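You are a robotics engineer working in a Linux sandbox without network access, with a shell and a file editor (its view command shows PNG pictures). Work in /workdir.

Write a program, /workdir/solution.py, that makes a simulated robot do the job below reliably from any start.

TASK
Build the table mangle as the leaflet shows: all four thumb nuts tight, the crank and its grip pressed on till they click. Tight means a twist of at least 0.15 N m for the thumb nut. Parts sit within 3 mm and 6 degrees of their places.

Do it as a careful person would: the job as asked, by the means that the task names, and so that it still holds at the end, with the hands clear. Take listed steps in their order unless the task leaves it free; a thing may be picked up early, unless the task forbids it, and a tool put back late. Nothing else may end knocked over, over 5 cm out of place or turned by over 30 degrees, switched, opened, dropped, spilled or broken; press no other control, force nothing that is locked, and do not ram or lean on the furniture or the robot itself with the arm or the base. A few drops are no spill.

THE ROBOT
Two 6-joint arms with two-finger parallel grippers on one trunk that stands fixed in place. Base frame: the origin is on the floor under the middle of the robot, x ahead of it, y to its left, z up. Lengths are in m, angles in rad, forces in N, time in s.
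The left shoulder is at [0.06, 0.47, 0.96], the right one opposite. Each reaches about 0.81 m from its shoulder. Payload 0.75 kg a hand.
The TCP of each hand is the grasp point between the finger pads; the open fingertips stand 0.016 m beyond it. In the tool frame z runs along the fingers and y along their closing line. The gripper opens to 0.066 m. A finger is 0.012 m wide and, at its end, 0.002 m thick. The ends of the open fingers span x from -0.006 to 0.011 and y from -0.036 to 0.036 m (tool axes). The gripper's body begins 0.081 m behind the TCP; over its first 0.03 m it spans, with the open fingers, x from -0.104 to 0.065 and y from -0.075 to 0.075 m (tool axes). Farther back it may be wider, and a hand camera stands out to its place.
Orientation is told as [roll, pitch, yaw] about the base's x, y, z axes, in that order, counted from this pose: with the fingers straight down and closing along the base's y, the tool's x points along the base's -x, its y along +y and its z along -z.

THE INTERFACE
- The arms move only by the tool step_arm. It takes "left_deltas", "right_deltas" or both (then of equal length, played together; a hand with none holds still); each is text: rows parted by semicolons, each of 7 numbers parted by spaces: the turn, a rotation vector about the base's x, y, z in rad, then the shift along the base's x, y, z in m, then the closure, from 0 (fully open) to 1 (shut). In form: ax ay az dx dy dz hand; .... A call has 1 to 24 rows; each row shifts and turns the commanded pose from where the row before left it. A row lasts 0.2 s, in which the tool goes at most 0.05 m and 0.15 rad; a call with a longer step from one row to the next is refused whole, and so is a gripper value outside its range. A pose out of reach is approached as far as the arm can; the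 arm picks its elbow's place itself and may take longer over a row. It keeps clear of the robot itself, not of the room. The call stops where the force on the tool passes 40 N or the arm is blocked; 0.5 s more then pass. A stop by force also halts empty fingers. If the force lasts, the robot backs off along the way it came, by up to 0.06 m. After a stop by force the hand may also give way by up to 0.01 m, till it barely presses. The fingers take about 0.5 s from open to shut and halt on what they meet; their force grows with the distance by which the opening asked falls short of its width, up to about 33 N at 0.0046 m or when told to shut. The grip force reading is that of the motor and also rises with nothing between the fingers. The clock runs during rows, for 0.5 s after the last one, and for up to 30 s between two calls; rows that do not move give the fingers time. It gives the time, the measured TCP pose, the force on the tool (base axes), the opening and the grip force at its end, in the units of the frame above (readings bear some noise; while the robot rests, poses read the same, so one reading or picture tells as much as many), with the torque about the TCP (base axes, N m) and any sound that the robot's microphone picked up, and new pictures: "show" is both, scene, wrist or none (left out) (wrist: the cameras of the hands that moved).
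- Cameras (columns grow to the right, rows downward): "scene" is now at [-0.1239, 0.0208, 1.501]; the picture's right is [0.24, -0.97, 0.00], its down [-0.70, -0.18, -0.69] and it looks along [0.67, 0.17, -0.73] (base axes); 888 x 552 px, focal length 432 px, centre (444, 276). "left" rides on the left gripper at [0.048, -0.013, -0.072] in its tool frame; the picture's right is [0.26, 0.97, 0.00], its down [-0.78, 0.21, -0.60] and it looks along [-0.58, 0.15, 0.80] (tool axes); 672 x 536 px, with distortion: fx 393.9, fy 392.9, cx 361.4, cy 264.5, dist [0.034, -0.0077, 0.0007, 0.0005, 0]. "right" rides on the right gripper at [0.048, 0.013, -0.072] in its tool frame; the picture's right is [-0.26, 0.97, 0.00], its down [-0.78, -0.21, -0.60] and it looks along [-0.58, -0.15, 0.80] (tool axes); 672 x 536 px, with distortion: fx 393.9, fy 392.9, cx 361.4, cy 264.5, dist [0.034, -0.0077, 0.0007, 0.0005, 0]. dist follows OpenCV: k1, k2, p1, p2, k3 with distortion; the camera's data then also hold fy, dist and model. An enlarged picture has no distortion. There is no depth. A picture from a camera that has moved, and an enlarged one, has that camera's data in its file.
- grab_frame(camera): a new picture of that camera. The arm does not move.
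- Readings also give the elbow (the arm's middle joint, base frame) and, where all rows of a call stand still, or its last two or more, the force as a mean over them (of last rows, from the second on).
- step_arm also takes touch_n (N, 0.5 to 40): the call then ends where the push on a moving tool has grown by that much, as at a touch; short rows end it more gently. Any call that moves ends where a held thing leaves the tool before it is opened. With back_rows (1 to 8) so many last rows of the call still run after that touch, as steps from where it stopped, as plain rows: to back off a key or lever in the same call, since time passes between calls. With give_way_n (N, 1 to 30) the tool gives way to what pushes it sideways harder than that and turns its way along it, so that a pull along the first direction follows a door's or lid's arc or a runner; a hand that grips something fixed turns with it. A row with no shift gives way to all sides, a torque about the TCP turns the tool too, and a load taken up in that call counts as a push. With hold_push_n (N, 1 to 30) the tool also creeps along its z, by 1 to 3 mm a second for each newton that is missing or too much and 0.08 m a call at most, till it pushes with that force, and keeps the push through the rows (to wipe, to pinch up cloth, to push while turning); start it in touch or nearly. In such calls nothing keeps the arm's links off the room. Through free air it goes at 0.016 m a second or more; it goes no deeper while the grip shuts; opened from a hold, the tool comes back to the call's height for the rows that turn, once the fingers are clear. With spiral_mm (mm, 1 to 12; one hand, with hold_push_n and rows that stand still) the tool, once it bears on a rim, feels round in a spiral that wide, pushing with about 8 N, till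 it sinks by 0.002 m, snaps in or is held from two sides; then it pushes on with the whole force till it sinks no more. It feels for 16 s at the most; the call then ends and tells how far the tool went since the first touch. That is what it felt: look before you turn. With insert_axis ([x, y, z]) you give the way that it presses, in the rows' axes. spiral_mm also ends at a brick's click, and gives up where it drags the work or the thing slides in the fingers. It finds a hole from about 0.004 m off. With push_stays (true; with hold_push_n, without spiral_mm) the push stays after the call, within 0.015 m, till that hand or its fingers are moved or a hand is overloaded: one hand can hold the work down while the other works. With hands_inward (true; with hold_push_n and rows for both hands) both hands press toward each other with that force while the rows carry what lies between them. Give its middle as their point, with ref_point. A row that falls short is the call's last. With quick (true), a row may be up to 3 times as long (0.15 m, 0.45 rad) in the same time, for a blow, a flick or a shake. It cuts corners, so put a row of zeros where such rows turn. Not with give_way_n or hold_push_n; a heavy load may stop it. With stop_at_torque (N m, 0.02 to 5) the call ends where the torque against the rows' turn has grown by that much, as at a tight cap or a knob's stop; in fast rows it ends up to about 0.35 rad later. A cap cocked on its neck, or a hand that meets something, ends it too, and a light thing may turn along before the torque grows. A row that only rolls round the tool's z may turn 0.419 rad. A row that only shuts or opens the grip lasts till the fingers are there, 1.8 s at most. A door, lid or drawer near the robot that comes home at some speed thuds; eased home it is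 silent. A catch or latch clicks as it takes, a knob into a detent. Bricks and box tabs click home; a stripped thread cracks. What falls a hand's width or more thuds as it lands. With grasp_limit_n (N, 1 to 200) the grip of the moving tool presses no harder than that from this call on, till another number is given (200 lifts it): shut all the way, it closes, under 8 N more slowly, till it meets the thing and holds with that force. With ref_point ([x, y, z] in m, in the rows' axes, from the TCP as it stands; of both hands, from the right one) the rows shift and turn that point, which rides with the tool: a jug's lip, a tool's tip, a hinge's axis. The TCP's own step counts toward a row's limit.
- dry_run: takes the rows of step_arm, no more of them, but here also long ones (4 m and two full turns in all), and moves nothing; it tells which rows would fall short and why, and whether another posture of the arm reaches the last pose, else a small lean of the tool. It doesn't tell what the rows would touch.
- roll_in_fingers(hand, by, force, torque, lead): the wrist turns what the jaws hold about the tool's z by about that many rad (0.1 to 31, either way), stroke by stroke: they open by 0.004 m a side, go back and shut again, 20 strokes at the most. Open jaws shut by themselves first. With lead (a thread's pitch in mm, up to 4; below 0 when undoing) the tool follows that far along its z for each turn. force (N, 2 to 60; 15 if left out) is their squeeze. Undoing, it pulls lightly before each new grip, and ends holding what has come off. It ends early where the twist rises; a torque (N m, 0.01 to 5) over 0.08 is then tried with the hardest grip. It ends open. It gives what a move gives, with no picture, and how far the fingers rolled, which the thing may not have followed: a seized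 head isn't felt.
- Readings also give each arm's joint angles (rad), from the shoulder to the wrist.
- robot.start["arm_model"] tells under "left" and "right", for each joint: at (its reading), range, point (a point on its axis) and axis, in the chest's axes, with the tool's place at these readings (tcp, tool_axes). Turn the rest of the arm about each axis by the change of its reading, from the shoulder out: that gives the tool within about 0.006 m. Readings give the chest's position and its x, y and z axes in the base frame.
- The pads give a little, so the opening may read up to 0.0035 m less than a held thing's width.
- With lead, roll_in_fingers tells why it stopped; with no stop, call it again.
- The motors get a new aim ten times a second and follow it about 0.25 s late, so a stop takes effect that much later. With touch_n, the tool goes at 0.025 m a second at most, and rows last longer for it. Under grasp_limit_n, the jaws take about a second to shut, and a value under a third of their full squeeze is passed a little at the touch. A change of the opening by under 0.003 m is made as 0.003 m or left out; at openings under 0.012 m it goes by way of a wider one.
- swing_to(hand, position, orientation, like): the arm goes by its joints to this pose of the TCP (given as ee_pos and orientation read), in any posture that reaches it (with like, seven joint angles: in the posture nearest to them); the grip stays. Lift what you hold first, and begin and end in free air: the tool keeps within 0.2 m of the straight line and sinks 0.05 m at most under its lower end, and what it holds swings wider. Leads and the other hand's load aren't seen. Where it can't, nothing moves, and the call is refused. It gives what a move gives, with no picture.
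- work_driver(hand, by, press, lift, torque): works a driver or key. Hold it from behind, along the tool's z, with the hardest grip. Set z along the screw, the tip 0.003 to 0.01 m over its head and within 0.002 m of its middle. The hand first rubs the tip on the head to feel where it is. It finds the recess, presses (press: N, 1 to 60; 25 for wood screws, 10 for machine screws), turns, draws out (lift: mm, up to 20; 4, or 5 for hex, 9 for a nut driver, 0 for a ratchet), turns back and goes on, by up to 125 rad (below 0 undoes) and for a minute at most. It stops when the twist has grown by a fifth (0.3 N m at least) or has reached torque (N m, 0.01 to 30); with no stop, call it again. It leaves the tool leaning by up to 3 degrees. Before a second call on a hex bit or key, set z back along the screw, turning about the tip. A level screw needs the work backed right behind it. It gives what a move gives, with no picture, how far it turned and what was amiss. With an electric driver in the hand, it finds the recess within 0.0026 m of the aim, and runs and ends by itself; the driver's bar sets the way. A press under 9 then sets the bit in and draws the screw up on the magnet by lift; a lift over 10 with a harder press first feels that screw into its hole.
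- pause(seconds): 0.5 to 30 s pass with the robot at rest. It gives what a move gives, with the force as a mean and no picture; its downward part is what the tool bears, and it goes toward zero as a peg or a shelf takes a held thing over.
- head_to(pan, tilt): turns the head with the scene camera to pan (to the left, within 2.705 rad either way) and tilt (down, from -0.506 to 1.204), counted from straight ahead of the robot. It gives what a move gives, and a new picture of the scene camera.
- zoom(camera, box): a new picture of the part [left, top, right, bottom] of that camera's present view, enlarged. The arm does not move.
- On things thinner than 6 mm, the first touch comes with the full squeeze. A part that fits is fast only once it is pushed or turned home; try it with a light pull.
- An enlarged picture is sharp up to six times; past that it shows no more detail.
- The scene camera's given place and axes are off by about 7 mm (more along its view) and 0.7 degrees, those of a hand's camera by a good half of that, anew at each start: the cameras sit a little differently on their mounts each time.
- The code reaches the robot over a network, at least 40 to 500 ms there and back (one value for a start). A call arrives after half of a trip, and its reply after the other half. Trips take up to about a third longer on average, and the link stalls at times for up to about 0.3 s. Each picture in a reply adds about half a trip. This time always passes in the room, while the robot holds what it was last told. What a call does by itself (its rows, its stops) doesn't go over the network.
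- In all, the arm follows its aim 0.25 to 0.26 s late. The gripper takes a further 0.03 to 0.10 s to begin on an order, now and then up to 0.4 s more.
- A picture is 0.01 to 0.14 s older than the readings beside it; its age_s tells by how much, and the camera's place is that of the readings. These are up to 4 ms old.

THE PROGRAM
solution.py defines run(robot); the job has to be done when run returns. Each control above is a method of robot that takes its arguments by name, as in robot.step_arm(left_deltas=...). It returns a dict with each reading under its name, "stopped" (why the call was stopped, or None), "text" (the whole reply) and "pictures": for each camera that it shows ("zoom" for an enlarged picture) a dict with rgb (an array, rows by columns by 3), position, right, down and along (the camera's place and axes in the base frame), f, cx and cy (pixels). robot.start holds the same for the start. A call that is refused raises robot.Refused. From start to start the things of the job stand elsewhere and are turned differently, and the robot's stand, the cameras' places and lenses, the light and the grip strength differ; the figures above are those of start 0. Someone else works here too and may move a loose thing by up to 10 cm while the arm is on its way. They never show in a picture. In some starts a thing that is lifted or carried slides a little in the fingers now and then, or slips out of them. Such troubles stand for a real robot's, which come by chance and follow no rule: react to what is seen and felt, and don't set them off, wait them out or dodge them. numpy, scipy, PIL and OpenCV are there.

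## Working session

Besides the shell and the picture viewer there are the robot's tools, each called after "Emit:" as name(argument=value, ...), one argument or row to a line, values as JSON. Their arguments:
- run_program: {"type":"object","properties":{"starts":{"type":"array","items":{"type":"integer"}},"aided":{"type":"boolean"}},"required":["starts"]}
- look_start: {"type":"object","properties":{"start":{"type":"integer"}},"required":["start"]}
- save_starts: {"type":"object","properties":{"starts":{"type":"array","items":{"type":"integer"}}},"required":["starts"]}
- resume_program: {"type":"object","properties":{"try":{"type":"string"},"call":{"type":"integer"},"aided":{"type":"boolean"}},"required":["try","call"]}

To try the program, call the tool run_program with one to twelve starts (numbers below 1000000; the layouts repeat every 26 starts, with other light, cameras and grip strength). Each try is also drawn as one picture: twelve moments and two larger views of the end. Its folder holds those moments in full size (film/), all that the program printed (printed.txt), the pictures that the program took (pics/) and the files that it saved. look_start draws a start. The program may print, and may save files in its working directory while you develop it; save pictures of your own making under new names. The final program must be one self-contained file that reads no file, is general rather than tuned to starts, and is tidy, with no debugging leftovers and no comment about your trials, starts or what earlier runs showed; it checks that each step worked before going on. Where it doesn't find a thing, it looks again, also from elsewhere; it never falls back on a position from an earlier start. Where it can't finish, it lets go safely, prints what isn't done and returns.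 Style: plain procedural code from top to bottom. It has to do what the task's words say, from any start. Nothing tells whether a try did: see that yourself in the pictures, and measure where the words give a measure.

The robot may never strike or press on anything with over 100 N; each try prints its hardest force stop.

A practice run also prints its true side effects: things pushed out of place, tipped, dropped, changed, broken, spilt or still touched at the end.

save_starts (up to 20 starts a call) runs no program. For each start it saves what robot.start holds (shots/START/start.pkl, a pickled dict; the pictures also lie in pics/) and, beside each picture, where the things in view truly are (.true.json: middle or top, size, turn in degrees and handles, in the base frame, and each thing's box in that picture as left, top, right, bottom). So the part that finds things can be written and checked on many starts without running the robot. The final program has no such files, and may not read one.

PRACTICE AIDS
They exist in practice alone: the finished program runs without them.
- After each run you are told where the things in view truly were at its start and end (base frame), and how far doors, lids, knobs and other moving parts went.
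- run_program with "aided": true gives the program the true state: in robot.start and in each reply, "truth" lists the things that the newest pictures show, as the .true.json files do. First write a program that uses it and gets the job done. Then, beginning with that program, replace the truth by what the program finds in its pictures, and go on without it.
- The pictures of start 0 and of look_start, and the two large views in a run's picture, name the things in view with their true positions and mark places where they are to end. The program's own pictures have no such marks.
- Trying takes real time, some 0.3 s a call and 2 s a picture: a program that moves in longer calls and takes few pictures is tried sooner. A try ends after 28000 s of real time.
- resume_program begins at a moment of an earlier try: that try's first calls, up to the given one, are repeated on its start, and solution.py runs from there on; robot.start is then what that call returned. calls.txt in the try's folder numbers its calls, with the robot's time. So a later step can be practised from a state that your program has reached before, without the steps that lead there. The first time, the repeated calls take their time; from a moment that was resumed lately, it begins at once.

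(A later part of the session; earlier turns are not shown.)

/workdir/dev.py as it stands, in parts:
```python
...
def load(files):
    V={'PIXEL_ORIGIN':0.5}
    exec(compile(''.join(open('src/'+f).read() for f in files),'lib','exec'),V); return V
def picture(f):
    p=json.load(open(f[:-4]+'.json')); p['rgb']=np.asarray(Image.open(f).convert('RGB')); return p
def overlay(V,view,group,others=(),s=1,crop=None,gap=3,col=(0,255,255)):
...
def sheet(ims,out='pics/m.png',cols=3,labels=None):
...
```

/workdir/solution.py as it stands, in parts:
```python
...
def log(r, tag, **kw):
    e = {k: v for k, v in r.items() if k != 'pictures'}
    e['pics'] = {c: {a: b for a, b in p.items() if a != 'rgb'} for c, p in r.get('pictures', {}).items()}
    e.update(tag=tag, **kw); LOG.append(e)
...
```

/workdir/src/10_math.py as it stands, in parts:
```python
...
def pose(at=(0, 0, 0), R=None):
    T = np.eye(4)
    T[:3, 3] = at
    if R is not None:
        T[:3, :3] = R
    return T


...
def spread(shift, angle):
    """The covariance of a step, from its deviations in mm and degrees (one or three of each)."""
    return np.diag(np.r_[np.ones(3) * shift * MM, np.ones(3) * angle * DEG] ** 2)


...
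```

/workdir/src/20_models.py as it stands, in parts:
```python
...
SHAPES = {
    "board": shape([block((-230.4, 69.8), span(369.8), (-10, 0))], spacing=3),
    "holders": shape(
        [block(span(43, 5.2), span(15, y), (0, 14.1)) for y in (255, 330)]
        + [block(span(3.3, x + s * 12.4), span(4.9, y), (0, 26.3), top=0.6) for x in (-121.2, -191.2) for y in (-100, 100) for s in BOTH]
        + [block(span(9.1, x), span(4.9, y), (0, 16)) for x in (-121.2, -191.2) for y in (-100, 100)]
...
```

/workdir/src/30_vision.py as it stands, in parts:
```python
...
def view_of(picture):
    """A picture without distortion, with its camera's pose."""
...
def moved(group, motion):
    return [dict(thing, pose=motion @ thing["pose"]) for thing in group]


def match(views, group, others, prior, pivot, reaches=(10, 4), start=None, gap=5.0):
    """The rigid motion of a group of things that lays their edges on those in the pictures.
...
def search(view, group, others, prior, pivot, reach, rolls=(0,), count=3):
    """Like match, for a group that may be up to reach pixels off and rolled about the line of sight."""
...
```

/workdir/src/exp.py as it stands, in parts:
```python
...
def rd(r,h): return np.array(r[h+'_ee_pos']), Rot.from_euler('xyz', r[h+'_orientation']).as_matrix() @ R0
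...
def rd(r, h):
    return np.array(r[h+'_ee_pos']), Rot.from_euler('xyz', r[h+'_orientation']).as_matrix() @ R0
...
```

```bash
cd /workdir; cat src/30_vision.py; cat dev.py; cat src/kin0.py
```

```text
# ---------------------------------------------------------------- pictures

def view_of(picture):
    """A picture without distortion, with its camera's pose."""
    rgb, f, cx, cy = np.ascontiguousarray(picture["rgb"]), picture["f"], picture["cx"], picture["cy"]
    valid = np.ones(rgb.shape[:2], np.uint8)
    if "dist" in picture:
        lens = np.array([[f, 0, cx], [0, picture["fy"], cy], [0, 0, 1]])
        plain = np.array([[f, 0, cx], [0, f, cy], [0, 0, 1]])
        maps = cv2.initUndistortRectifyMap(lens, np.array(picture["dist"], float), None, plain, rgb.shape[1::-1], cv2.CV_32FC1)
        rgb, valid = cv2.remap(rgb, *maps, cv2.INTER_CUBIC), cv2.remap(valid, *maps, cv2.INTER_NEAREST)
    u, _, vt = np.linalg.svd(np.column_stack([picture["right"], picture["down"], picture["along"]]))
    told = pose(picture["position"], u @ vt)
    valid = cv2.erode(valid, np.ones((7, 7), np.uint8), borderValue=0)
    return {"rgb": rgb, "valid": valid, "f": f, "centre": np.array([cx, cy]) - PIXEL_ORIGIN, "told": told, "pose": told, "smooth": {}}


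def project(view, points):
    local = carry(inverse(view["pose"]), points)
    return view["centre"] + view["f"] * local[..., :2] / np.maximum(local[..., 2:], 0.005), local[..., 2]


def sight_line(view, pixel):
    return unit(view["pose"][:3, :3] @ np.r_[(np.asarray(pixel) - view["centre"]) / view["f"], 1])


def smoothed(view, blur):
    """The picture with its dark tones lifted, blurred by so many pixels."""
    if blur not in view["smooth"]:
        tones = np.log(np.arange(256, dtype=np.float32) + 45) * 110
        view["smooth"][blur] = cv2.GaussianBlur(tones[view["rgb"]], (0, 0), blur)
    return view["smooth"][blur]


def hidden(view, points, pixels, things):
    """Which points the things hide from the camera."""
    out = np.zeros(len(points), bool)
    if not len(points):
        return out
    low, high = pixels.min(0), pixels.max(0)
    for thing in things:
        model, back = thing["shape"], inverse(thing["pose"])
        middle, distance = project(view, carry(thing["pose"], model["middle"]))
        reach = 2 * view["f"] * model["radius"] / max(distance - model["radius"], 1e-4)
        if distance < -model["radius"] or np.any(middle + reach < low) or np.any(middle - reach > high):
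            continue
        eye, local = carry(back, view["pose"][:3, 3]), carry(back, points)
        local = local + unit(eye - local) * 0.25 * MM
        for body in model["solids"]:
            outline, depth = project(view, carry(thing["pose"], body["corners"]))
            near = ~out
            if depth.min() > 0.006:
                near &= np.all((pixels >= outline.min(0)) & (pixels <= outline.max(0)), axis=1)
            if near.any() and depth.max() > 0:
                normals, offsets = body["planes"][:, :3], body["planes"][:, 3] + 0.04 * MM - thing.get("margin", 0)
                start, end = local[near] @ normals.T + offsets, normals @ eye + offsets
                crossing = start / np.where(np.abs(start - end) < 1e-12, 1e-12, start - end)
                enter = np.where(start > 0, np.where(end < start, crossing, 9), 0).max(axis=1)
                leave = np.where((end > 0) & (start <= 0), crossing, 1).min(axis=1)
                out[near] = (enter < leave) & (end.max() > 0)
    return out


def visible_edges(view, group, others, gap):
    """Points on the edges of a group of things that the view shows, about gap pixels apart.

    Gives the points, their edges' normals in the picture (outward on an outline), whether they lie
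    on an outline, and the thing that each belongs to.
    """
    found, height, width = [], *view["valid"].shape
    for index, thing in enumerate(group):
        model, T = thing["shape"], thing["pose"]
        to_eye = carry(inverse(T), view["pose"][:3, 3]) - model["points"]
        distance = np.linalg.norm(to_eye, axis=1)
        f1, f2 = (model["n1"] * to_eye).sum(1) / distance, (model["n2"] * to_eye).sum(1) / distance
        outline = (f1 > 0) != (f2 > 0)
        keep = (outline | (np.minimum(f1, f2) > 0.08) & model["sharp"]) & (model["rank"] * gap * distance < model["length"] * view["f"])
        points, along = carry(T, model["points"][keep]), model["along"][keep] @ T[:3, :3].T
        outward = (model["n1"] + model["n2"])[keep] @ T[:3, :3].T
        pixels, depth = project(view, points)
        tangent = project(view, points + along * 1e-4)[0] - pixels
        normals = unit(tangent[:, ::-1] * [1, -1])
        normals *= np.where(((project(view, points + outward * 1e-4)[0] - pixels) * normals).sum(1) < 0, -1, 1)[:, None]
        column, row = np.clip(np.round(pixels), 0, [width - 1, height - 1]).astype(int).T
        good = (depth > 0.02) & (view["valid"][row, column] > 0) & (np.linalg.norm(tangent, axis=1) * depth > 0.25e-4 * view["f"])
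        found.append(np.c_[points, normals, outline[keep], np.full(len(points), index), pixels][good])
    found = np.vstack(found)
    found = found[~hidden(view, found[:, :3], found[:, 7:], list(group) + list(others) + view.get("screens", []))]
    return found[:, :3], found[:, 3:5], found[:, 5] > 0, found[:, 6].astype(int)


def edge_candidates(view, pixels, normals, reach):
    """For each pixel the strongest edges across its normal: their offsets and strengths (0 to 1)."""
    blur = 0.7 if reach < 8 else 1.2 if reach < 20 else 2.0
    stride = 0.5 if reach < 8 else 1.0
    offsets = np.arange(-reach - 1, reach + 1.01, stride)
    line = pixels[:, None] + offsets[None, :, None] * normals[:, None]
    image, tangents = smoothed(view, blur), normals[:, None, ::-1] * [1, -1]
    slopes = [np.gradient(cv2.remap(image, (line + side * blur * tangents).astype(np.float32), None, cv2.INTER_CUBIC,
                                    borderMode=cv2.BORDER_REPLICATE), stride, axis=1) for side in (-2.0, 0.0, 2.0)]
    slope = np.linalg.norm(sum(slopes) / 3, axis=2) - 0.25 * np.linalg.norm(slopes[0] - slopes[2], axis=2)
    left, middle, right = slope[:, :-2], slope[:, 1:-1], slope[:, 2:]
    peaks = np.where((middle > left) & (middle >= right), np.maximum(middle - 0.6, 0), 0)
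    best = np.argsort(-peaks, axis=1)[:, :5]
    left, middle, right, peaks = (np.take_along_axis(a, best, 1) for a in (left, middle, right, peaks))
    exact = 0.5 * (left - right) / np.minimum(left - 2 * middle + right, -1e-6)
    return offsets[1:-1][best] + stride * np.clip(exact, -0.5, 0.5), peaks / (peaks + 4.0 / blur)


def edge_slopes(view, points, normals, pivot):
    """How far a step about the pivot moves the points across their edges, in pixels."""
    R = view["pose"][:3, :3]
    local = (points - view["pose"][:3, 3]) @ R
    across = np.c_[normals, -(normals * local[:, :2]).sum(1) / local[:, 2]] * view["f"] / local[:, 2:] @ R.T
    return np.c_[across, np.cross(points - pivot, across)]


def moved(group, motion):
    return [dict(thing, pose=motion @ thing["pose"]) for thing in group]


def match(views, group, others, prior, pivot, reaches=(10, 4), start=None, gap=5.0):
    """The rigid motion of a group of things that lays their edges on those in the pictures.

    prior is the covariance of that motion as a step about the pivot. The result also holds the
    step's covariance, the number of edge points and the share of them that found an edge.
    """
    motion, weight = np.eye(4) if start is None else start, np.linalg.inv(prior)
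    result = {"motion": motion, "score": 0.0, "count": 0, "cov": prior, "seen": np.zeros((6, 6))}
    for reach in reaches:
        here, centre, data = moved(group, motion), carry(motion, pivot), []
        for view in views:
            points, normals, _, _ = visible_edges(view, here, others, gap if reach < 8 else 1.5 * gap)
            if len(points):
                data.append((edge_slopes(view, points, normals, centre), *edge_candidates(view, project(view, points)[0], normals, reach)))
        if not data:
            return dict(result, score=0.0, count=0)
        slopes, offsets, strengths = (np.vstack(part) for part in zip(*data))
        step, so_far = np.zeros(6), step_of(motion, pivot)
        for width in np.geomspace(reach / 2, max(0.7, reach / 7), 7):
            share = strengths * np.exp(-0.5 * ((offsets - (slopes @ step)[:, None]) / width) ** 2)
            total = share.sum(1) + 1e-9
            trust = total / (total + 0.2) * np.minimum(total, 1) / (2 * width) ** 2
            seen = slopes.T @ (slopes * trust[:, None])
            step = np.linalg.solve(seen + weight, slopes.T @ (trust * (share * offsets).sum(1) / total) - weight @ so_far)
        motion = nudge(step, centre) @ motion
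        hits = (strengths * np.exp(-0.5 * ((offsets - (slopes @ step)[:, None]) / 1.0) ** 2)).max(axis=1)
        result = {"motion": motion, "score": float(hits.mean()), "count": len(hits), "cov": np.linalg.inv(seen + weight), "seen": seen}
    return result


def best_shifts(view, group, others, reach, count=3):
    """The shifts in the picture, of up to reach pixels, at which the group's edges meet most edges."""
    scale = max(1, int(round(reach / 25)))
    points, normals, _, _ = visible_edges(view, group, others, 3.0 * scale)
    if len(points) < 8:
        return []
    image = smoothed(view, 0.7 if scale == 1 else 1.2 if scale == 2 else 2.0)[::scale, ::scale]
    gx, gy = cv2.Sobel(image, -1, 1, 0) / 8, cv2.Sobel(image, -1, 0, 1) / 8
    xx, xy, yy = (gx * gx).sum(2), (gx * gy).sum(2), (gy * gy).sum(2)
    power = np.sqrt(xx + yy) + 1e-6
    span = int(reach / scale) + 1
    fields = [np.pad(cv2.GaussianBlur(a / power / (power + 6), (0, 0), 1.0), span) for a in (xx - yy, 2 * xy)]
    pixels = np.clip(np.round(project(view, points)[0] / scale), 0, np.array(power.shape[::-1]) - 1).astype(int)
    total = np.zeros((2 * span + 1,) * 2, np.float32)
    for (u, v), (nx, ny) in zip(pixels, normals):
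        window = np.s_[v:v + 2 * span + 1, u:u + 2 * span + 1]
        total += (nx * nx - ny * ny) * fields[0][window] + 2 * nx * ny * fields[1][window]
    rows, columns = np.nonzero(total == cv2.dilate(total, np.ones((5, 5), np.uint8)))
    order = np.argsort(-total[rows, columns])[:count]
    return [(total[rows[k], columns[k]] / len(pixels), (np.array([columns[k], rows[k]]) - span) * scale) for k in order]


def search(view, group, others, prior, pivot, reach, rolls=(0,), count=3):
    """Like match, for a group that may be up to reach pixels off and rolled about the line of sight."""
    eye = view["pose"][:3, 3]
    pixel, starts = project(view, pivot)[0], []
    for roll in rolls:
        rolled = nudge(np.r_[0, 0, 0, unit(pivot - eye) * roll * DEG], pivot)
        for value, shift in best_shifts(view, moved(group, rolled), others, reach, count):
            starts.append((value, pose(eye + sight_line(view, pixel + shift) * norm(pivot - eye) - pivot) @ rolled))
    starts.sort(key=lambda start: -start[0])
    starts = [motion for value, motion in starts[:count] if value > 0.6 * starts[0][0]] or [None]
    results = [match([view], group, others, prior, pivot, (max(8, reach // 4), 8, 4), start) for start in starts]
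    return max(results, key=lambda result: result["score"] * min(1, result["count"] / 30))
import json,glob,pickle,sys,os
import numpy as np
from PIL import Image,ImageDraw
np.set_printoptions(precision=2,suppress=True,linewidth=200)
def load(files):
    V={'PIXEL_ORIGIN':0.5}
    exec(compile(''.join(open('src/'+f).read() for f in files),'lib','exec'),V); return V
def picture(f):
    p=json.load(open(f[:-4]+'.json')); p['rgb']=np.asarray(Image.open(f).convert('RGB')); return p
def overlay(V,view,group,others=(),s=1,crop=None,gap=3,col=(0,255,255)):
    im=Image.fromarray(view['rgb']); 
    pts=V['visible_edges'](view,group,others,gap)[0]; uv=V['project'](view,pts)[0]
    if crop=='auto' and len(uv): crop=(*(uv.min(0)-20).astype(int),*(uv.max(0)+20).astype(int))
    if crop is not None and crop!='auto': im=im.crop(crop); uv=uv-crop[:2]
    if s>20: s=s/max(im.size)
    im=im.resize((int(im.width*s),int(im.height*s)),Image.BICUBIC); d=ImageDraw.Draw(im)
    for u,v in (uv+.5)*s-.5: d.rectangle((u,v,u+0.9,v+0.9),fill=col)
    return im
def sheet(ims,out='pics/m.png',cols=3,labels=None):
    w=max(i.width for i in ims); h=max(i.height for i in ims)
    W=Image.new('RGB',(cols*w,h*((len(ims)+cols-1)//cols)))
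    for k,i in enumerate(ims):
        i=i.copy()
        if labels: ImageDraw.Draw(i).text((3,3),str(labels[k]),fill=(255,255,0),font_size=14,stroke_width=1,stroke_fill=(0,0,0))
        W.paste(i,(k%cols*w,k//cols*h))
    W.save(out)
import numpy as np
from scipy.spatial.transform import Rotation as Rot
R0=np.diag([-1.,1.,-1.])
UP,OFF,FORE,HAND=0.30585,0.19595,0.3,0.2
def rx(a): c,s=np.cos(a),np.sin(a); return np.array([[1,0,0],[0,c,-s],[0,s,c]])
def ry(a): c,s=np.cos(a),np.sin(a); return np.array([[c,0,s],[0,1,0],[-s,0,c]])
def rz(a): c,s=np.cos(a),np.sin(a); return np.array([[c,-s,0],[s,c,0],[0,0,1]])
SH={'left':np.array([.06,.47,.96]),'right':np.array([.06,-.47,.96])}
SG={'left':-1,'right':1}
def fk(h,q,full=False):
    s=SG[h]; R1=rz(s*q[0]); e=SH[h]+R1@ry(q[1]+OFF)@[0,0,UP]
    R3=R1@ry(q[1]+q[2]); w=e+R3[:,2]*FORE
    R4=R3@rz(s*q[3]); R5=R4@ry(q[4]); R6=R5@rz(s*q[5]); p=w+R6[:,2]*HAND
    if not full: return p,R6
    ax=np.array([[0,0,s],R1[:,1],R1[:,1],s*R3[:,2],R4[:,1],s*R5[:,2]]); pt=np.array([SH[h],SH[h],e,w,w,w])
    return p,R6,np.vstack([np.cross(ax,p-pt).T,ax.T])
def ikn(h,p,R,q):
    q=np.array(q,float)
    for i in range(30):
        p1,R1,J=fk(h,q,True); e=np.r_[p-p1,Rot.from_matrix(R@R1.T).as_rotvec()]
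        q+=np.linalg.solve(J.T@J+1e-8*np.eye(6),J.T@e)
    return q
def q6(r,h): return np.array(r[h+'_joint angles'])[[0,1,3,4,5,6]]
def rd(r,h): return np.array(r[h+'_ee_pos']), Rot.from_euler('xyz', r[h+'_orientation']).as_matrix() @ R0
LIM=np.array([[-3.05,3.05],[-1.81,1.22],[0.2,3.1],[-3.05,3.05],[-1.83,2.19],[-3.05,3.05]])
def ik(h,p,R):
    s=SG[h]; w=p-R[:,2]*HAND-SH[h]; az=np.arctan2(w[1],w[0]); r=np.hypot(w[0],w[1]); d=np.linalg.norm(w)
    c=(d*d-UP*UP-FORE*FORE)/(2*UP*FORE)
    if abs(c)>0.985: return None
    e=np.arccos(c); q1=np.arctan2(r,w[2])-np.arctan2(FORE*np.sin(e),UP+FORE*c)-OFF; q2=e+OFF
    M=(rz(az)@ry(q1+q2)).T@R
    q=np.array([s*az,q1,q2,s*np.arctan2(M[1,2],M[0,2]),np.arccos(np.clip(M[2,2],-1,1)),s*np.arctan2(M[2,1],-M[2,0])])
    return q if np.all((q>LIM[:,0])&(q<LIM[:,1])) else None
```

View /workdir/start0/pics/000_scene.png

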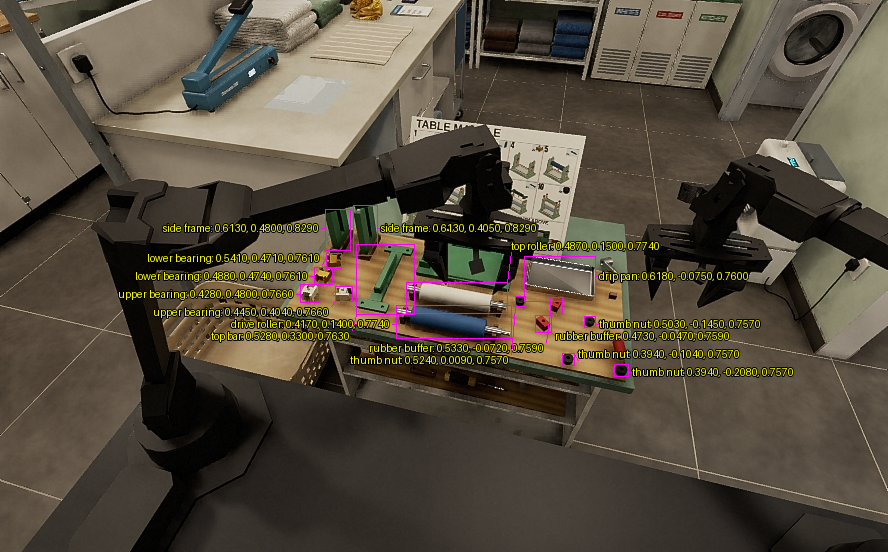

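```bash
cd /workdir; cat g1.py g2.py g3.py; cat src/exp.py; ls runs; ls runs/011_start1/pics | head -50; ls runs/007_start2 runs/007_start2/pics
```

```text
from dev import *
sys.path.insert(0,'src'); from kin0 import *
V=load(['10_math.py','30_vision.py']); globals().update({k:v for k,v in V.items() if k[0]!='_'})
L=pickle.load(open('runs/011_start1/log.pkl','rb')); F=sorted(glob.glob('runs/011_start1/pics/*zoom.png')); ims=[]
Zs=[(L[i-1],e) for i,e in enumerate(L) if e['tag'][:1]=='z']
if __name__=='__main__':
  for f,(e,z) in zip(F,Zs):
    v=view_of(picture(f)); T=pose(*rd(e,'left')); im=Image.fromarray((255*(v['rgb']/255.)**.55).astype('uint8')); d=ImageDraw.Draw(im)
    for ax,col in ((X,'red'),(Y,'lime'),(Z,'cyan')):
        for k in (range(-10,11,2) if ax is not Z else range(-24,3,2)):
            u=project(v,carry(T,ax*k*.01+(0 if ax is Z else -.08*Z)))[0]; r=4 if k==10 else 2; d.ellipse((u[0]-r,u[1]-r,u[0]+r,u[1]+r),fill=col)
    ims.append(im.crop((150,0,750,552)))
  sheet(ims,cols=3,labels=[z['tag'] for e,z in Zs]); print(len(ims))
from g1 import *
from scipy.spatial import cKDTree
D=dict(xt0=-1.5,xt1=8.3,tt=1.,xk0=-21,xk1=28,gi=4,tk=26,xo0=-21,xo1=28,gt=0.)
ZK=-36
def finger(d,s):
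    g=type('o',(),d)
    m=shape([solid([(g.xt0,s*g.gt,16),(g.xt1,s*g.gt,16),(g.xt0,s*(g.gt+g.tt),16),(g.xt1,s*(g.gt+g.tt),16),(g.xk0,s*g.gi,ZK),(g.xk1,s*g.gi,ZK),(g.xk0,s*g.tk,ZK),(g.xk1,s*g.tk,ZK)])],spacing=.6)
    m['sharp']=m['sharp']&False
    keep=m['points'][:,2]>-0.022
    return {k:(v[keep] if k in('points','along','n1','n2','sharp','length','rank') else v) for k,v in m.items()}
CAM={'left':np.array([[0.2552, -0.7773, -0.575, 0.048], [0.9669, 0.205, 0.152, -0.0129], [-0.0003, -0.5948, 0.8039, -0.0725], [0.0, 0.0, 0.0, 1.0]])}
Mi=np.diag([1,-1,1,1.]); CAM['right']=Mi@CAM['left']@np.diag([-1,1,1,1.])
def hand(d,w): return [dict(name='f',shape=finger(d,s),pose=pose([0,s*w/2,0])) for s in (-1,1)]
def feat(m): return np.c_[m['points']*1000,(m['n1']+m['n2'])*8,np.abs(m['along'])*8]
if __name__=='__main__':
    Wd=[e['left_grip_width'] for e in L if e['tag']=='fing']
    items=[('left',f,w) for f,w in zip(sorted(glob.glob('runs/011_start1/pics/*left.png'))[1:5],Wd)]
    items+=[('right','runs/006_start1/pics/%d_right.png'%n,w) for n,w in ((120,.066),(113,.066),(127,.0495),(128,.033),(129,.0165))]
    views=[view_of(picture(f)) for h,f,w in items]; cam=dict(CAM)
    for h,k in (('left',0),('right',4)):
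        views[k]['pose']=cam[h]; r=search(views[k],hand(D,.066),[],spread(5,.5),cam[h][:3,3],40); cam[h]=inverse(r['motion'])@cam[h]; print(r['score'])
    keys=['xt0','xt1','tt','xk0','xk1','gi','tk','gt']; K=len(keys)
    for reach,wd in [(30,12)]*3+[(15,6)]*3+[(7,3)]*3+[(5,1.5)]*3:
        N=K+12; H=np.zeros((N,N)); b=np.zeros(N); sc=[]
        for (h,f,w),v in zip(items,views):
            v['pose']=cam[h]; G=hand(D,w); pts,nor,_,own=visible_edges(v,G,[],4); off,st=edge_candidates(v,project(v,pts)[0],nor,reach)
            sh=st**3*np.exp(-.5*(off/wd)**2); tot=sh.sum(1)+1e-9; r=(sh*off).sum(1)/tot; wt=tot/(tot+.2)*np.minimum(tot,1)/(2*wd)**2; sc.append(sh.max(1).mean())
            J=np.zeros((len(pts),N)); c=K+6*(h=='right'); s=edge_slopes(v,pts,nor,cam[h][:3,3]); J[:,c:c+6]=-s
            for i,k in enumerate(keys):
                for j,t in enumerate(hand(dict(D,**{k:D[k]+.02}),w)):
                    m=own==j; a=G[j]['shape']; idx=cKDTree(a['points']).query(pts[m]-t['pose'][:3,3])[1]; n=cKDTree(feat(t['shape'])).query(feat(a)[idx])[1]
                    d=t['shape']['points'][n]-a['points'][idx]; tt=t['shape']['along'][n]; d=(d-(d*tt).sum(1)[:,None]*tt)/.02; d[np.linalg.norm(d,axis=1)>3e-3]=0
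                    J[m,i]=(d*s[m,:3]).sum(1)
            H+=J.T@(J*wt[:,None]); b+=J.T@(wt*r)
        H[:K,:K]+=np.eye(K)/4; a=np.zeros(N); a[:2]=.5; H+=np.outer(a,a)*1e3; b-=a*1e3*((D['xt0']+D['xt1'])/2-3.4)
        for h in cam:
            c=K+6*(h=='right'); P=np.linalg.inv(spread(4,.4)); H[c:c+6,c:c+6]+=P; b[c:c+6]-=P@step_of(cam[h]@inverse(CAM[h]),CAM[h][:3,3])
        x=np.linalg.solve(H,b)
        for i,k in enumerate(keys): D[k]+=x[i]
        D['tt']=max(D['tt'],.2)
        for h in cam: cam[h]=nudge(x[K+6*(h=='right'):][:6],cam[h][:3,3])@cam[h]
    print({k:round(float(v),2) for k,v in D.items()},np.array(sc))
    for h in cam: print(h,step_of(cam[h]@inverse(CAM[h]),CAM[h][:3,3])/np.r_[[MM]*3,[DEG]*3])
    for v,it in zip(views,items): v['pose']=cam[it[0]]
    sheet([overlay(V,views[k],hand(D,items[k][2]),gap=5,crop=(0,100,672,480)) for k in (0,2,3,4,6,8)])
    E=[]
    for s in range(26):
      for h in ('left','right'):
        v=view_of(picture(f'shots/{s}/pics/000_{h}.png')); v['pose']=CAM[h]; r=search(v,hand(D,.066),[],spread(5,.5),CAM[h][:3,3],45)
        E.append(np.r_[step_of(inverse(r['motion']),CAM[h][:3,3])/np.r_[[MM]*3,[DEG]*3],r['score'],h=='left'])
    E=np.array(E); print(np.sort(E[:,6])); g=E[E[:,6]>.5]
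    for l in (1,0): print(g[g[:,7]==l].mean(0),g[g[:,7]==l].std(0))
from g2 import *
D.update({'xt0': -1.55, 'xt1': 8.35, 'tt': 1.72, 'xk0': -19.83, 'xk1': 18.74, 'gi': 5.08, 'tk': 24.66,'gt': 0.14})
ims=[];lab=[]
for s in range(26):
    st=pickle.load(open(f'shots/{s}/start.pkl','rb')); out=[]
    for h in ('left','right'):
        v=view_of(picture(f'shots/{s}/pics/000_{h}.png')); T=inverse(pose(*rd(st,h)))@v['told']; v['pose']=T
        r=search(v,hand(D,.066),[],spread(5,.5),T[:3,3],45); v['pose']=inverse(r['motion'])@T
        out.append('%s %s f%d %s sc %.2f n%d'%((T[:3,3]*1000).round(),T[:3,2].round(2),v['f'],(1000*(v['pose']-T)[:3,3]).round(),r['score'],r['count']))
        if h=='left' and s in (0,2,3,4,5,6): ims.append(overlay(V,v,hand(D,.066),s=.8)); lab.append(s)
    print(s,*out)
sheet(ims,labels=lab)
import numpy as np
from scipy.spatial.transform import Rotation as Rot
R0=np.diag([-1.,1.,-1.])
UP,OFF,FORE,HAND=0.30585,0.19595,0.3,0.2
def rx(a): c,s=np.cos(a),np.sin(a); return np.array([[1,0,0],[0,c,-s],[0,s,c]])
def ry(a): c,s=np.cos(a),np.sin(a); return np.array([[c,0,s],[0,1,0],[-s,0,c]])
def rz(a): c,s=np.cos(a),np.sin(a); return np.array([[c,-s,0],[s,c,0],[0,0,1]])
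SH={'left':np.array([.06,.47,.96]),'right':np.array([.06,-.47,.96])}
SG={'left':-1,'right':1}
def fk(h,q,full=False):
    s=SG[h]; R1=rz(s*q[0]); e=SH[h]+R1@ry(q[1]+OFF)@[0,0,UP]
    R3=R1@ry(q[1]+q[2]); w=e+R3[:,2]*FORE
    R4=R3@rz(s*q[3]); R5=R4@ry(q[4]); R6=R5@rz(s*q[5]); p=w+R6[:,2]*HAND
    if not full: return p,R6
    ax=np.array([[0,0,s],R1[:,1],R1[:,1],s*R3[:,2],R4[:,1],s*R5[:,2]]); pt=np.array([SH[h],SH[h],e,w,w,w])
    return p,R6,np.vstack([np.cross(ax,p-pt).T,ax.T])
def ikn(h,p,R,q):
    q=np.array(q,float)
    for i in range(30):
        p1,R1,J=fk(h,q,True); e=np.r_[p-p1,Rot.from_matrix(R@R1.T).as_rotvec()]
        q+=np.linalg.solve(J.T@J+1e-8*np.eye(6),J.T@e)
    return q
def q6(r,h): return np.array(r[h+'_joint angles'])[[0,1,3,4,5,6]]
def rd(r,h): return np.array(r[h+'_ee_pos']), Rot.from_euler('xyz', r[h+'_orientation']).as_matrix() @ R0
LIM=np.array([[-3.05,3.05],[-1.81,1.22],[0.2,3.1],[-3.05,3.05],[-1.83,2.19],[-3.05,3.05]])
def ik(h,p,R):
    s=SG[h]; w=p-R[:,2]*HAND-SH[h]; az=np.arctan2(w[1],w[0]); r=np.hypot(w[0],w[1]); d=np.linalg.norm(w)
    c=(d*d-UP*UP-FORE*FORE)/(2*UP*FORE)
    if abs(c)>0.985: return None
    e=np.arccos(c); q1=np.arctan2(r,w[2])-np.arctan2(FORE*np.sin(e),UP+FORE*c)-OFF; q2=e+OFF
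    M=(rz(az)@ry(q1+q2)).T@R
    q=np.array([s*az,q1,q2,s*np.arctan2(M[1,2],M[0,2]),np.arccos(np.clip(M[2,2],-1,1)),s*np.arctan2(M[2,1],-M[2,0])])
    return q if np.all((q>LIM[:,0])&(q<LIM[:,1])) else None
import numpy as np, pickle, time, os
from scipy.spatial.transform import Rotation as Rot
R0 = np.diag([-1., 1., -1.])
LOG = []
def rd(r, h):
    return np.array(r[h+'_ee_pos']), Rot.from_euler('xyz', r[h+'_orientation']).as_matrix() @ R0
class Arm:
    def __init__(s, robot, h):
        s.robot, s.h = robot, h
        s.p, s.R = rd(robot.start, h); s.g = 0.
    def go(s, p=None, R=None, g=None, n=None, still=0, tag='', **kw):
        p = s.p if p is None else np.array(p, float); R = s.R if R is None else R
        if g is not None: s.g = g
        w = Rot.from_matrix(R @ s.R.T).as_rotvec(); d = p - s.p
        N = n or max(1, int(np.ceil(max(np.linalg.norm(d)/0.03, np.linalg.norm(w)/0.12))))
        rows = ["%.6f %.6f %.6f %.6f %.6f %.6f %.4f" % (*(w/N), *(d/N), s.g)]*N + ["0 0 0 0 0 0 %.4f" % s.g]*still
        while rows:
            k = dict(kw)
            if len(rows) > 24: k.pop('show', None)
            t = time.time()
            r = s.robot.step_arm(**{s.h+'_deltas': ";".join(rows[:24])}, **k); rows = rows[24:]
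            if r['stopped']: print(tag, 'STOPPED', r['stopped']); break
        s.p, s.R = p, R
        log(r, tag, hand=s.h, cmd_p=p, cmd_R=R, g=s.g, real=time.time()-t)
        return r
def log(r, tag, **kw):
    e = {k: v for k, v in r.items() if k != 'pictures'}
    e['pics'] = {c: {a: b for a, b in p.items() if a != 'rgb'} for c, p in r.get('pictures', {}).items()}
    e.update(tag=tag, **kw); LOG.append(e)
def save():
    pickle.dump(LOG, open('log.pkl', 'wb'))
def ori(yaw=0, tilt=0, az=0):
    """fingers lean by tilt toward azimuth az; yaw about vertical (degrees)"""
    a = np.radians(az)
    return Rot.from_rotvec(np.radians(tilt)*np.array([np.sin(a), -np.cos(a), 0])).as_matrix() @ Rot.from_euler('z', yaw, degrees=True).as_matrix() @ R0
CAMP={'left':np.array([.048,-.013,-.072]),'right':np.array([.048,.013,-.072])}
CAMA={'left':np.array([-.58,.15,.8]),'right':np.array([-.58,-.15,.8])}
def goq(A,q,**kw):
    q0=ik(A.h,A.p,A.R); n=max(1,int(np.ceil(np.max(np.abs(q-q0)*[2,2,2,1.5,1.5,1]))/0.12*1.0))
    P=[fk(A.h,q0+(q-q0)*t) for t in np.linspace(0,1,51)]
    n=int(1+50*max(max(np.linalg.norm(a[0]-b[0])/.04,np.linalg.norm(Rot.from_matrix(a[1]@b[1].T).as_rotvec())/.13) for a,b in zip(P,P[1:])))
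    rows=[]
    for i in range(1,n+1):
        p,R=fk(A.h,q0+(q-q0)*i/n)
        rows.append("%.6f %.6f %.6f %.6f %.6f %.6f %.4f"%(*Rot.from_matrix(R@A.R.T).as_rotvec(),*(p-A.p),A.g)); A.p,A.R=p,R
    tag=kw.pop('tag','')
    while rows:
        k=dict(kw)
        if len(rows)>24: k.pop('show',None)
        r=A.robot.step_arm(**{A.h+'_deltas':";".join(rows[:24])},**k); rows=rows[24:]
        if r['stopped']: print('STOP',tag,r['stopped'])
    log(r,tag,hand=A.h,cmd_p=A.p,cmd_R=A.R,cmd_q=q,g=A.g)
    return r
def view(A,T,R,D=0.33,zoom=4,tag='',full=False):
    p=np.array(T)-D*R@CAMA[A.h]-R@CAMP[A.h]; q=ik(A.h,p,R)
    if q is None or p[2]<0.94: print('skip',tag); return
    r=goq(A,q,tag=tag,**({'show':'wrist'} if full else {}))
    if zoom:
        w,hh=336/zoom,268/zoom
        r=A.robot.zoom(camera=A.h,box=[int(361-w),int(264-hh),int(361+w),int(264+hh)]); log(r,'zoom '+tag)
002_start1
004_start0
005_start1
006_start1
007_start0
007_start10
007_start11
007_start12
007_start2
007_start3
007_start4
007_start5
007_start6
007_start7
007_start8
007_start9
008_start13
008_start14
008_start15
008_start16
008_start17
008_start18
008_start19
008_start20
008_start21
008_start22
008_start23
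008_start25
009_start1
009_start28
009_start55
010_start1
011_start1
000_left.json
000_left.png
000_right.json
000_right.png
000_scene.json
000_scene.png
003_zoom.json
003_zoom.png
006_zoom.json
006_zoom.png
008_zoom.json
008_zoom.png
011_zoom.json
011_zoom.png
013_zoom.json
013_zoom.png
016_zoom.json
016_zoom.png
018_zoom.json
018_zoom.png
021_zoom.json
021_zoom.png
023_left.json
023_left.png
024_left.json
024_left.png
026_left.json
026_left.png
027_left.json
027_left.png
028_left.json
028_left.png
runs/007_start2:
calls.txt
film
film.png
log.pkl
pics
printed.txt
solution.py

runs/007_start2/pics:
000_left.json
000_left.png
000_right.json
000_right.png
000_scene.json
000_scene.png
009_scene.json
009_scene.png
010_zoom.json
010_zoom.png
011_zoom.json
011_zoom.png
012_zoom.json
012_zoom.png
016_zoom.json
016_zoom.png
019_zoom.json
019_zoom.png
024_zoom.json
024_zoom.png
026_zoom.json
026_zoom.png
```

```bash
cd /workdir; cat > w1.py <<'E'
from dev import *
import time
t=time.time(); V=load(['10_math.py','20_models.py','30_vision.py']); print('load',time.time()-t); globals().update({k:v for k,v in V.items() if k[0]!='_'})
for k,s in SHAPES.items(): print(k,len(s['points']),len(s['wire']),len(s['solids']),[len(b['planes']) for b in s['solids']][:4])
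L=pickle.load(open('runs/007_start2/log.pkl','rb'))
for e in L: print(e['tag'],e.get('hand'),list(e['pics']),len(e.get('truth',[])))
print([e for e in L if e.get('truth')][0]['truth'][:3])
E
python w1.py; cat runs/007_start2/solution.py | tail -30
```

```text
load 0.9033958911895752
board 1400 700 1 [6]
holders 2240 964 16 [6, 6, 10, 10]
base 3072 1340 5 [42, 10, 10, 10]
drip pan 1244 380 5 [6, 6, 6, 6]
frame 2220 1026 5 [6, 10, 10, 42]
lower bearing 908 560 9 [6, 6, 6, 6]
upper bearing 1228 656 10 [6, 42, 6, 6]
drive roller 7360 2832 4 [146, 34, 34, 42]
top roller 7040 2776 3 [146, 34, 34]
buffer 432 176 1 [6]
top bar 1552 872 4 [6, 6, 6, 6]
thumb nut 1008 480 2 [34, 34]
crank 3439 1372 3 [34, 42, 42]
grip 2176 1024 1 [66]
table 688 336 1 [6]
leaflet 396 192 1 [6]
palm 564 307 4 [6, 6, 6, 7]
wrist 156 72 1 [6]
forearm 262 120 2 [6, 6]
upper arm 176 84 1 [6]
left finger 235 565 2 [6, 12]
right finger 235 565 2 [6, 12]
start None ['scene', 'right', 'left'] 16
 left [] 16
 right [] 16
scene None ['scene'] 16
zscene None ['zoom'] 16
zscene None ['zoom'] 16
zscene None ['zoom'] 16
hand left [] 16
zoom hand None ['zoom'] 16
hand left [] 16
zoom hand None ['zoom'] 16
hand right [] 16
zoom hand None ['zoom'] 16
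hand right [] 16
zoom hand None ['zoom'] 16
[{'name': 'drip pan', 'centre': [0.468, -0.025, 0.76], 'size': [0.158, 0.1, 0.02], 'yaw': -90.0, 'tilt': 0, 'foot_top_z': [0.75, 0.77]}, {'name': 'side frame', 'centre': [0.463, 0.455, 0.829], 'size': [0.016, 0.072, 0.158], 'yaw': -90.0, 'tilt': 0, 'foot_top_z': [0.75, 0.908]}, {'name': 'lower bearing', 'centre': [0.371, 0.541, 0.761], 'size': [0.027, 0.032, 0.023], 'yaw': 11.0, 'tilt': 0, 'foot_top_z': [0.75, 0.773]}]
        if r['stopped']: print('STOP',tag,r['stopped'])
    log(r,tag,hand=A.h,cmd_p=A.p,cmd_R=A.R,cmd_q=q,g=A.g)
    return r
def view(A,T,R,D=0.33,zoom=4,tag='',full=False):
    p=np.array(T)-D*R@CAMA[A.h]-R@CAMP[A.h]; q=ik(A.h,p,R)
    if q is None or p[2]<0.94: print('skip',tag); return
    r=goq(A,q,tag=tag,**({'show':'wrist'} if full else {}))
    if zoom:
        w,hh=336/zoom,268/zoom
        r=A.robot.zoom(camera=A.h,box=[int(361-w),int(264-hh),int(361+w),int(264+hh)]); log(r,'zoom '+tag)
def proj(c,P):
    d=np.array(P)-c['position']; return np.array([c['cx']+c['f']*(d@c['right'])/(d@c['along']), c['cy']+c['f']*(d@c['down'])/(d@c['along'])])
def run(robot):
    L, Rr = Arm(robot,'left'), Arm(robot,'right')
    log(robot.start,'start')
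    f=[x for x in robot.start['truth'] if x['name']=='top roller'][0]['centre']
    O=np.array([f[0]+0.126,f[1],0.75])
    goq(L, ik('left',np.array([0.22,0.74,1.12]),ori(50)))
    goq(Rr, ik('right',np.array([0.3,-0.5,1.1]),ori()))
    r=robot.grab_frame(camera='scene'); log(r,'scene'); c=r['pictures']['scene']
    for y0,y1 in ((0.15,0.40),(-0.15,0.15),(-0.40,-0.13)):
        uv=np.array([proj(c,O+[x,y,z]) for x in (-.25,.12) for y in (y0,y1) for z in (0,0.03)])
        r=robot.zoom(camera='scene',box=[int(v) for v in (*uv.min(0),*uv.max(0))]); log(r,'zscene')
    for A,T in ((L,(-.13,.30,0)),(L,(.03,.30,0)),(Rr,(-.15,-.27,0)),(Rr,(0,-.3,0))):
        T=O+T; az=np.degrees(np.arctan2(*(T-SH[A.h])[[1,0]]))
        for tilt in (-20,-10,0,10,20,30):
            R=ori(az,tilt,az); p=T-0.4*R@CAMA[A.h]-R@CAMP[A.h]
            if ik(A.h,p,R) is not None and p[0]>0.2: break
        view(A,T,R,D=0.4,zoom=1.8,tag='hand')
    save()
```

```bash
cd /workdir; cat > w2.py <<'E'
from dev import *
sys.path.insert(0,'src'); import kin0
V=load(['10_math.py','20_models.py','30_vision.py']); globals().update({k:v for k,v in V.items() if k[0]!='_'})
L=pickle.load(open('runs/011_start1/log.pkl','rb')); F=sorted(glob.glob('runs/011_start1/pics/*zoom.png')); ims=[]
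Zs=[(L[i-1],e) for i,e in enumerate(L) if e['tag'][:1]=='z']
for f,(e,z) in list(zip(F,Zs))[:6]:
    v=view_of(picture(f)); T=pose(*kin0.rd(e,'left')); w=e['left_grip_width']; v['rgb']=(255*(v['rgb']/255.)**.55).astype('uint8')
    G=[dict(shape=SHAPES[n],pose=T) for n in('palm','wrist')]+[dict(shape=SHAPES[n],pose=T@pose([0,s*w/2,0])) for n,s in(('left finger',1),('right finger',-1))]
    ims.append(overlay(V,v,G,crop=(150,0,750,552),s=.8))
sheet(ims)
ims=[]
B=pose([.4576,.2,.75])
G=[dict(shape=SHAPES[n],pose=B) for n in('board','holders','base','table','leaflet')]
for f in ('009_scene','010_zoom','011_zoom','012_zoom'):
    v=view_of(picture(f'runs/007_start2/pics/{f}.png'))
    if 'scene' in f: r=search(v,G[:3],G[3:],spread(8,1),B[:3,3],20); M=r['motion']; print(r['score'])
    r=match([v],moved(G[:3],M),[],spread(3,.3),B[:3,3]); print(r['score'],r['count']); M=r['motion']@M
    ims.append(overlay(V,v,moved(G,M),gap=5))
sheet(ims,'pics/m2.png',cols=2)
E
python w2.py
```

```text
0.6649328253473944
0.66880487509878 762
0.6077408057252088 1282
0.5814078083358292 2050
0.5786937931948424 1289
```

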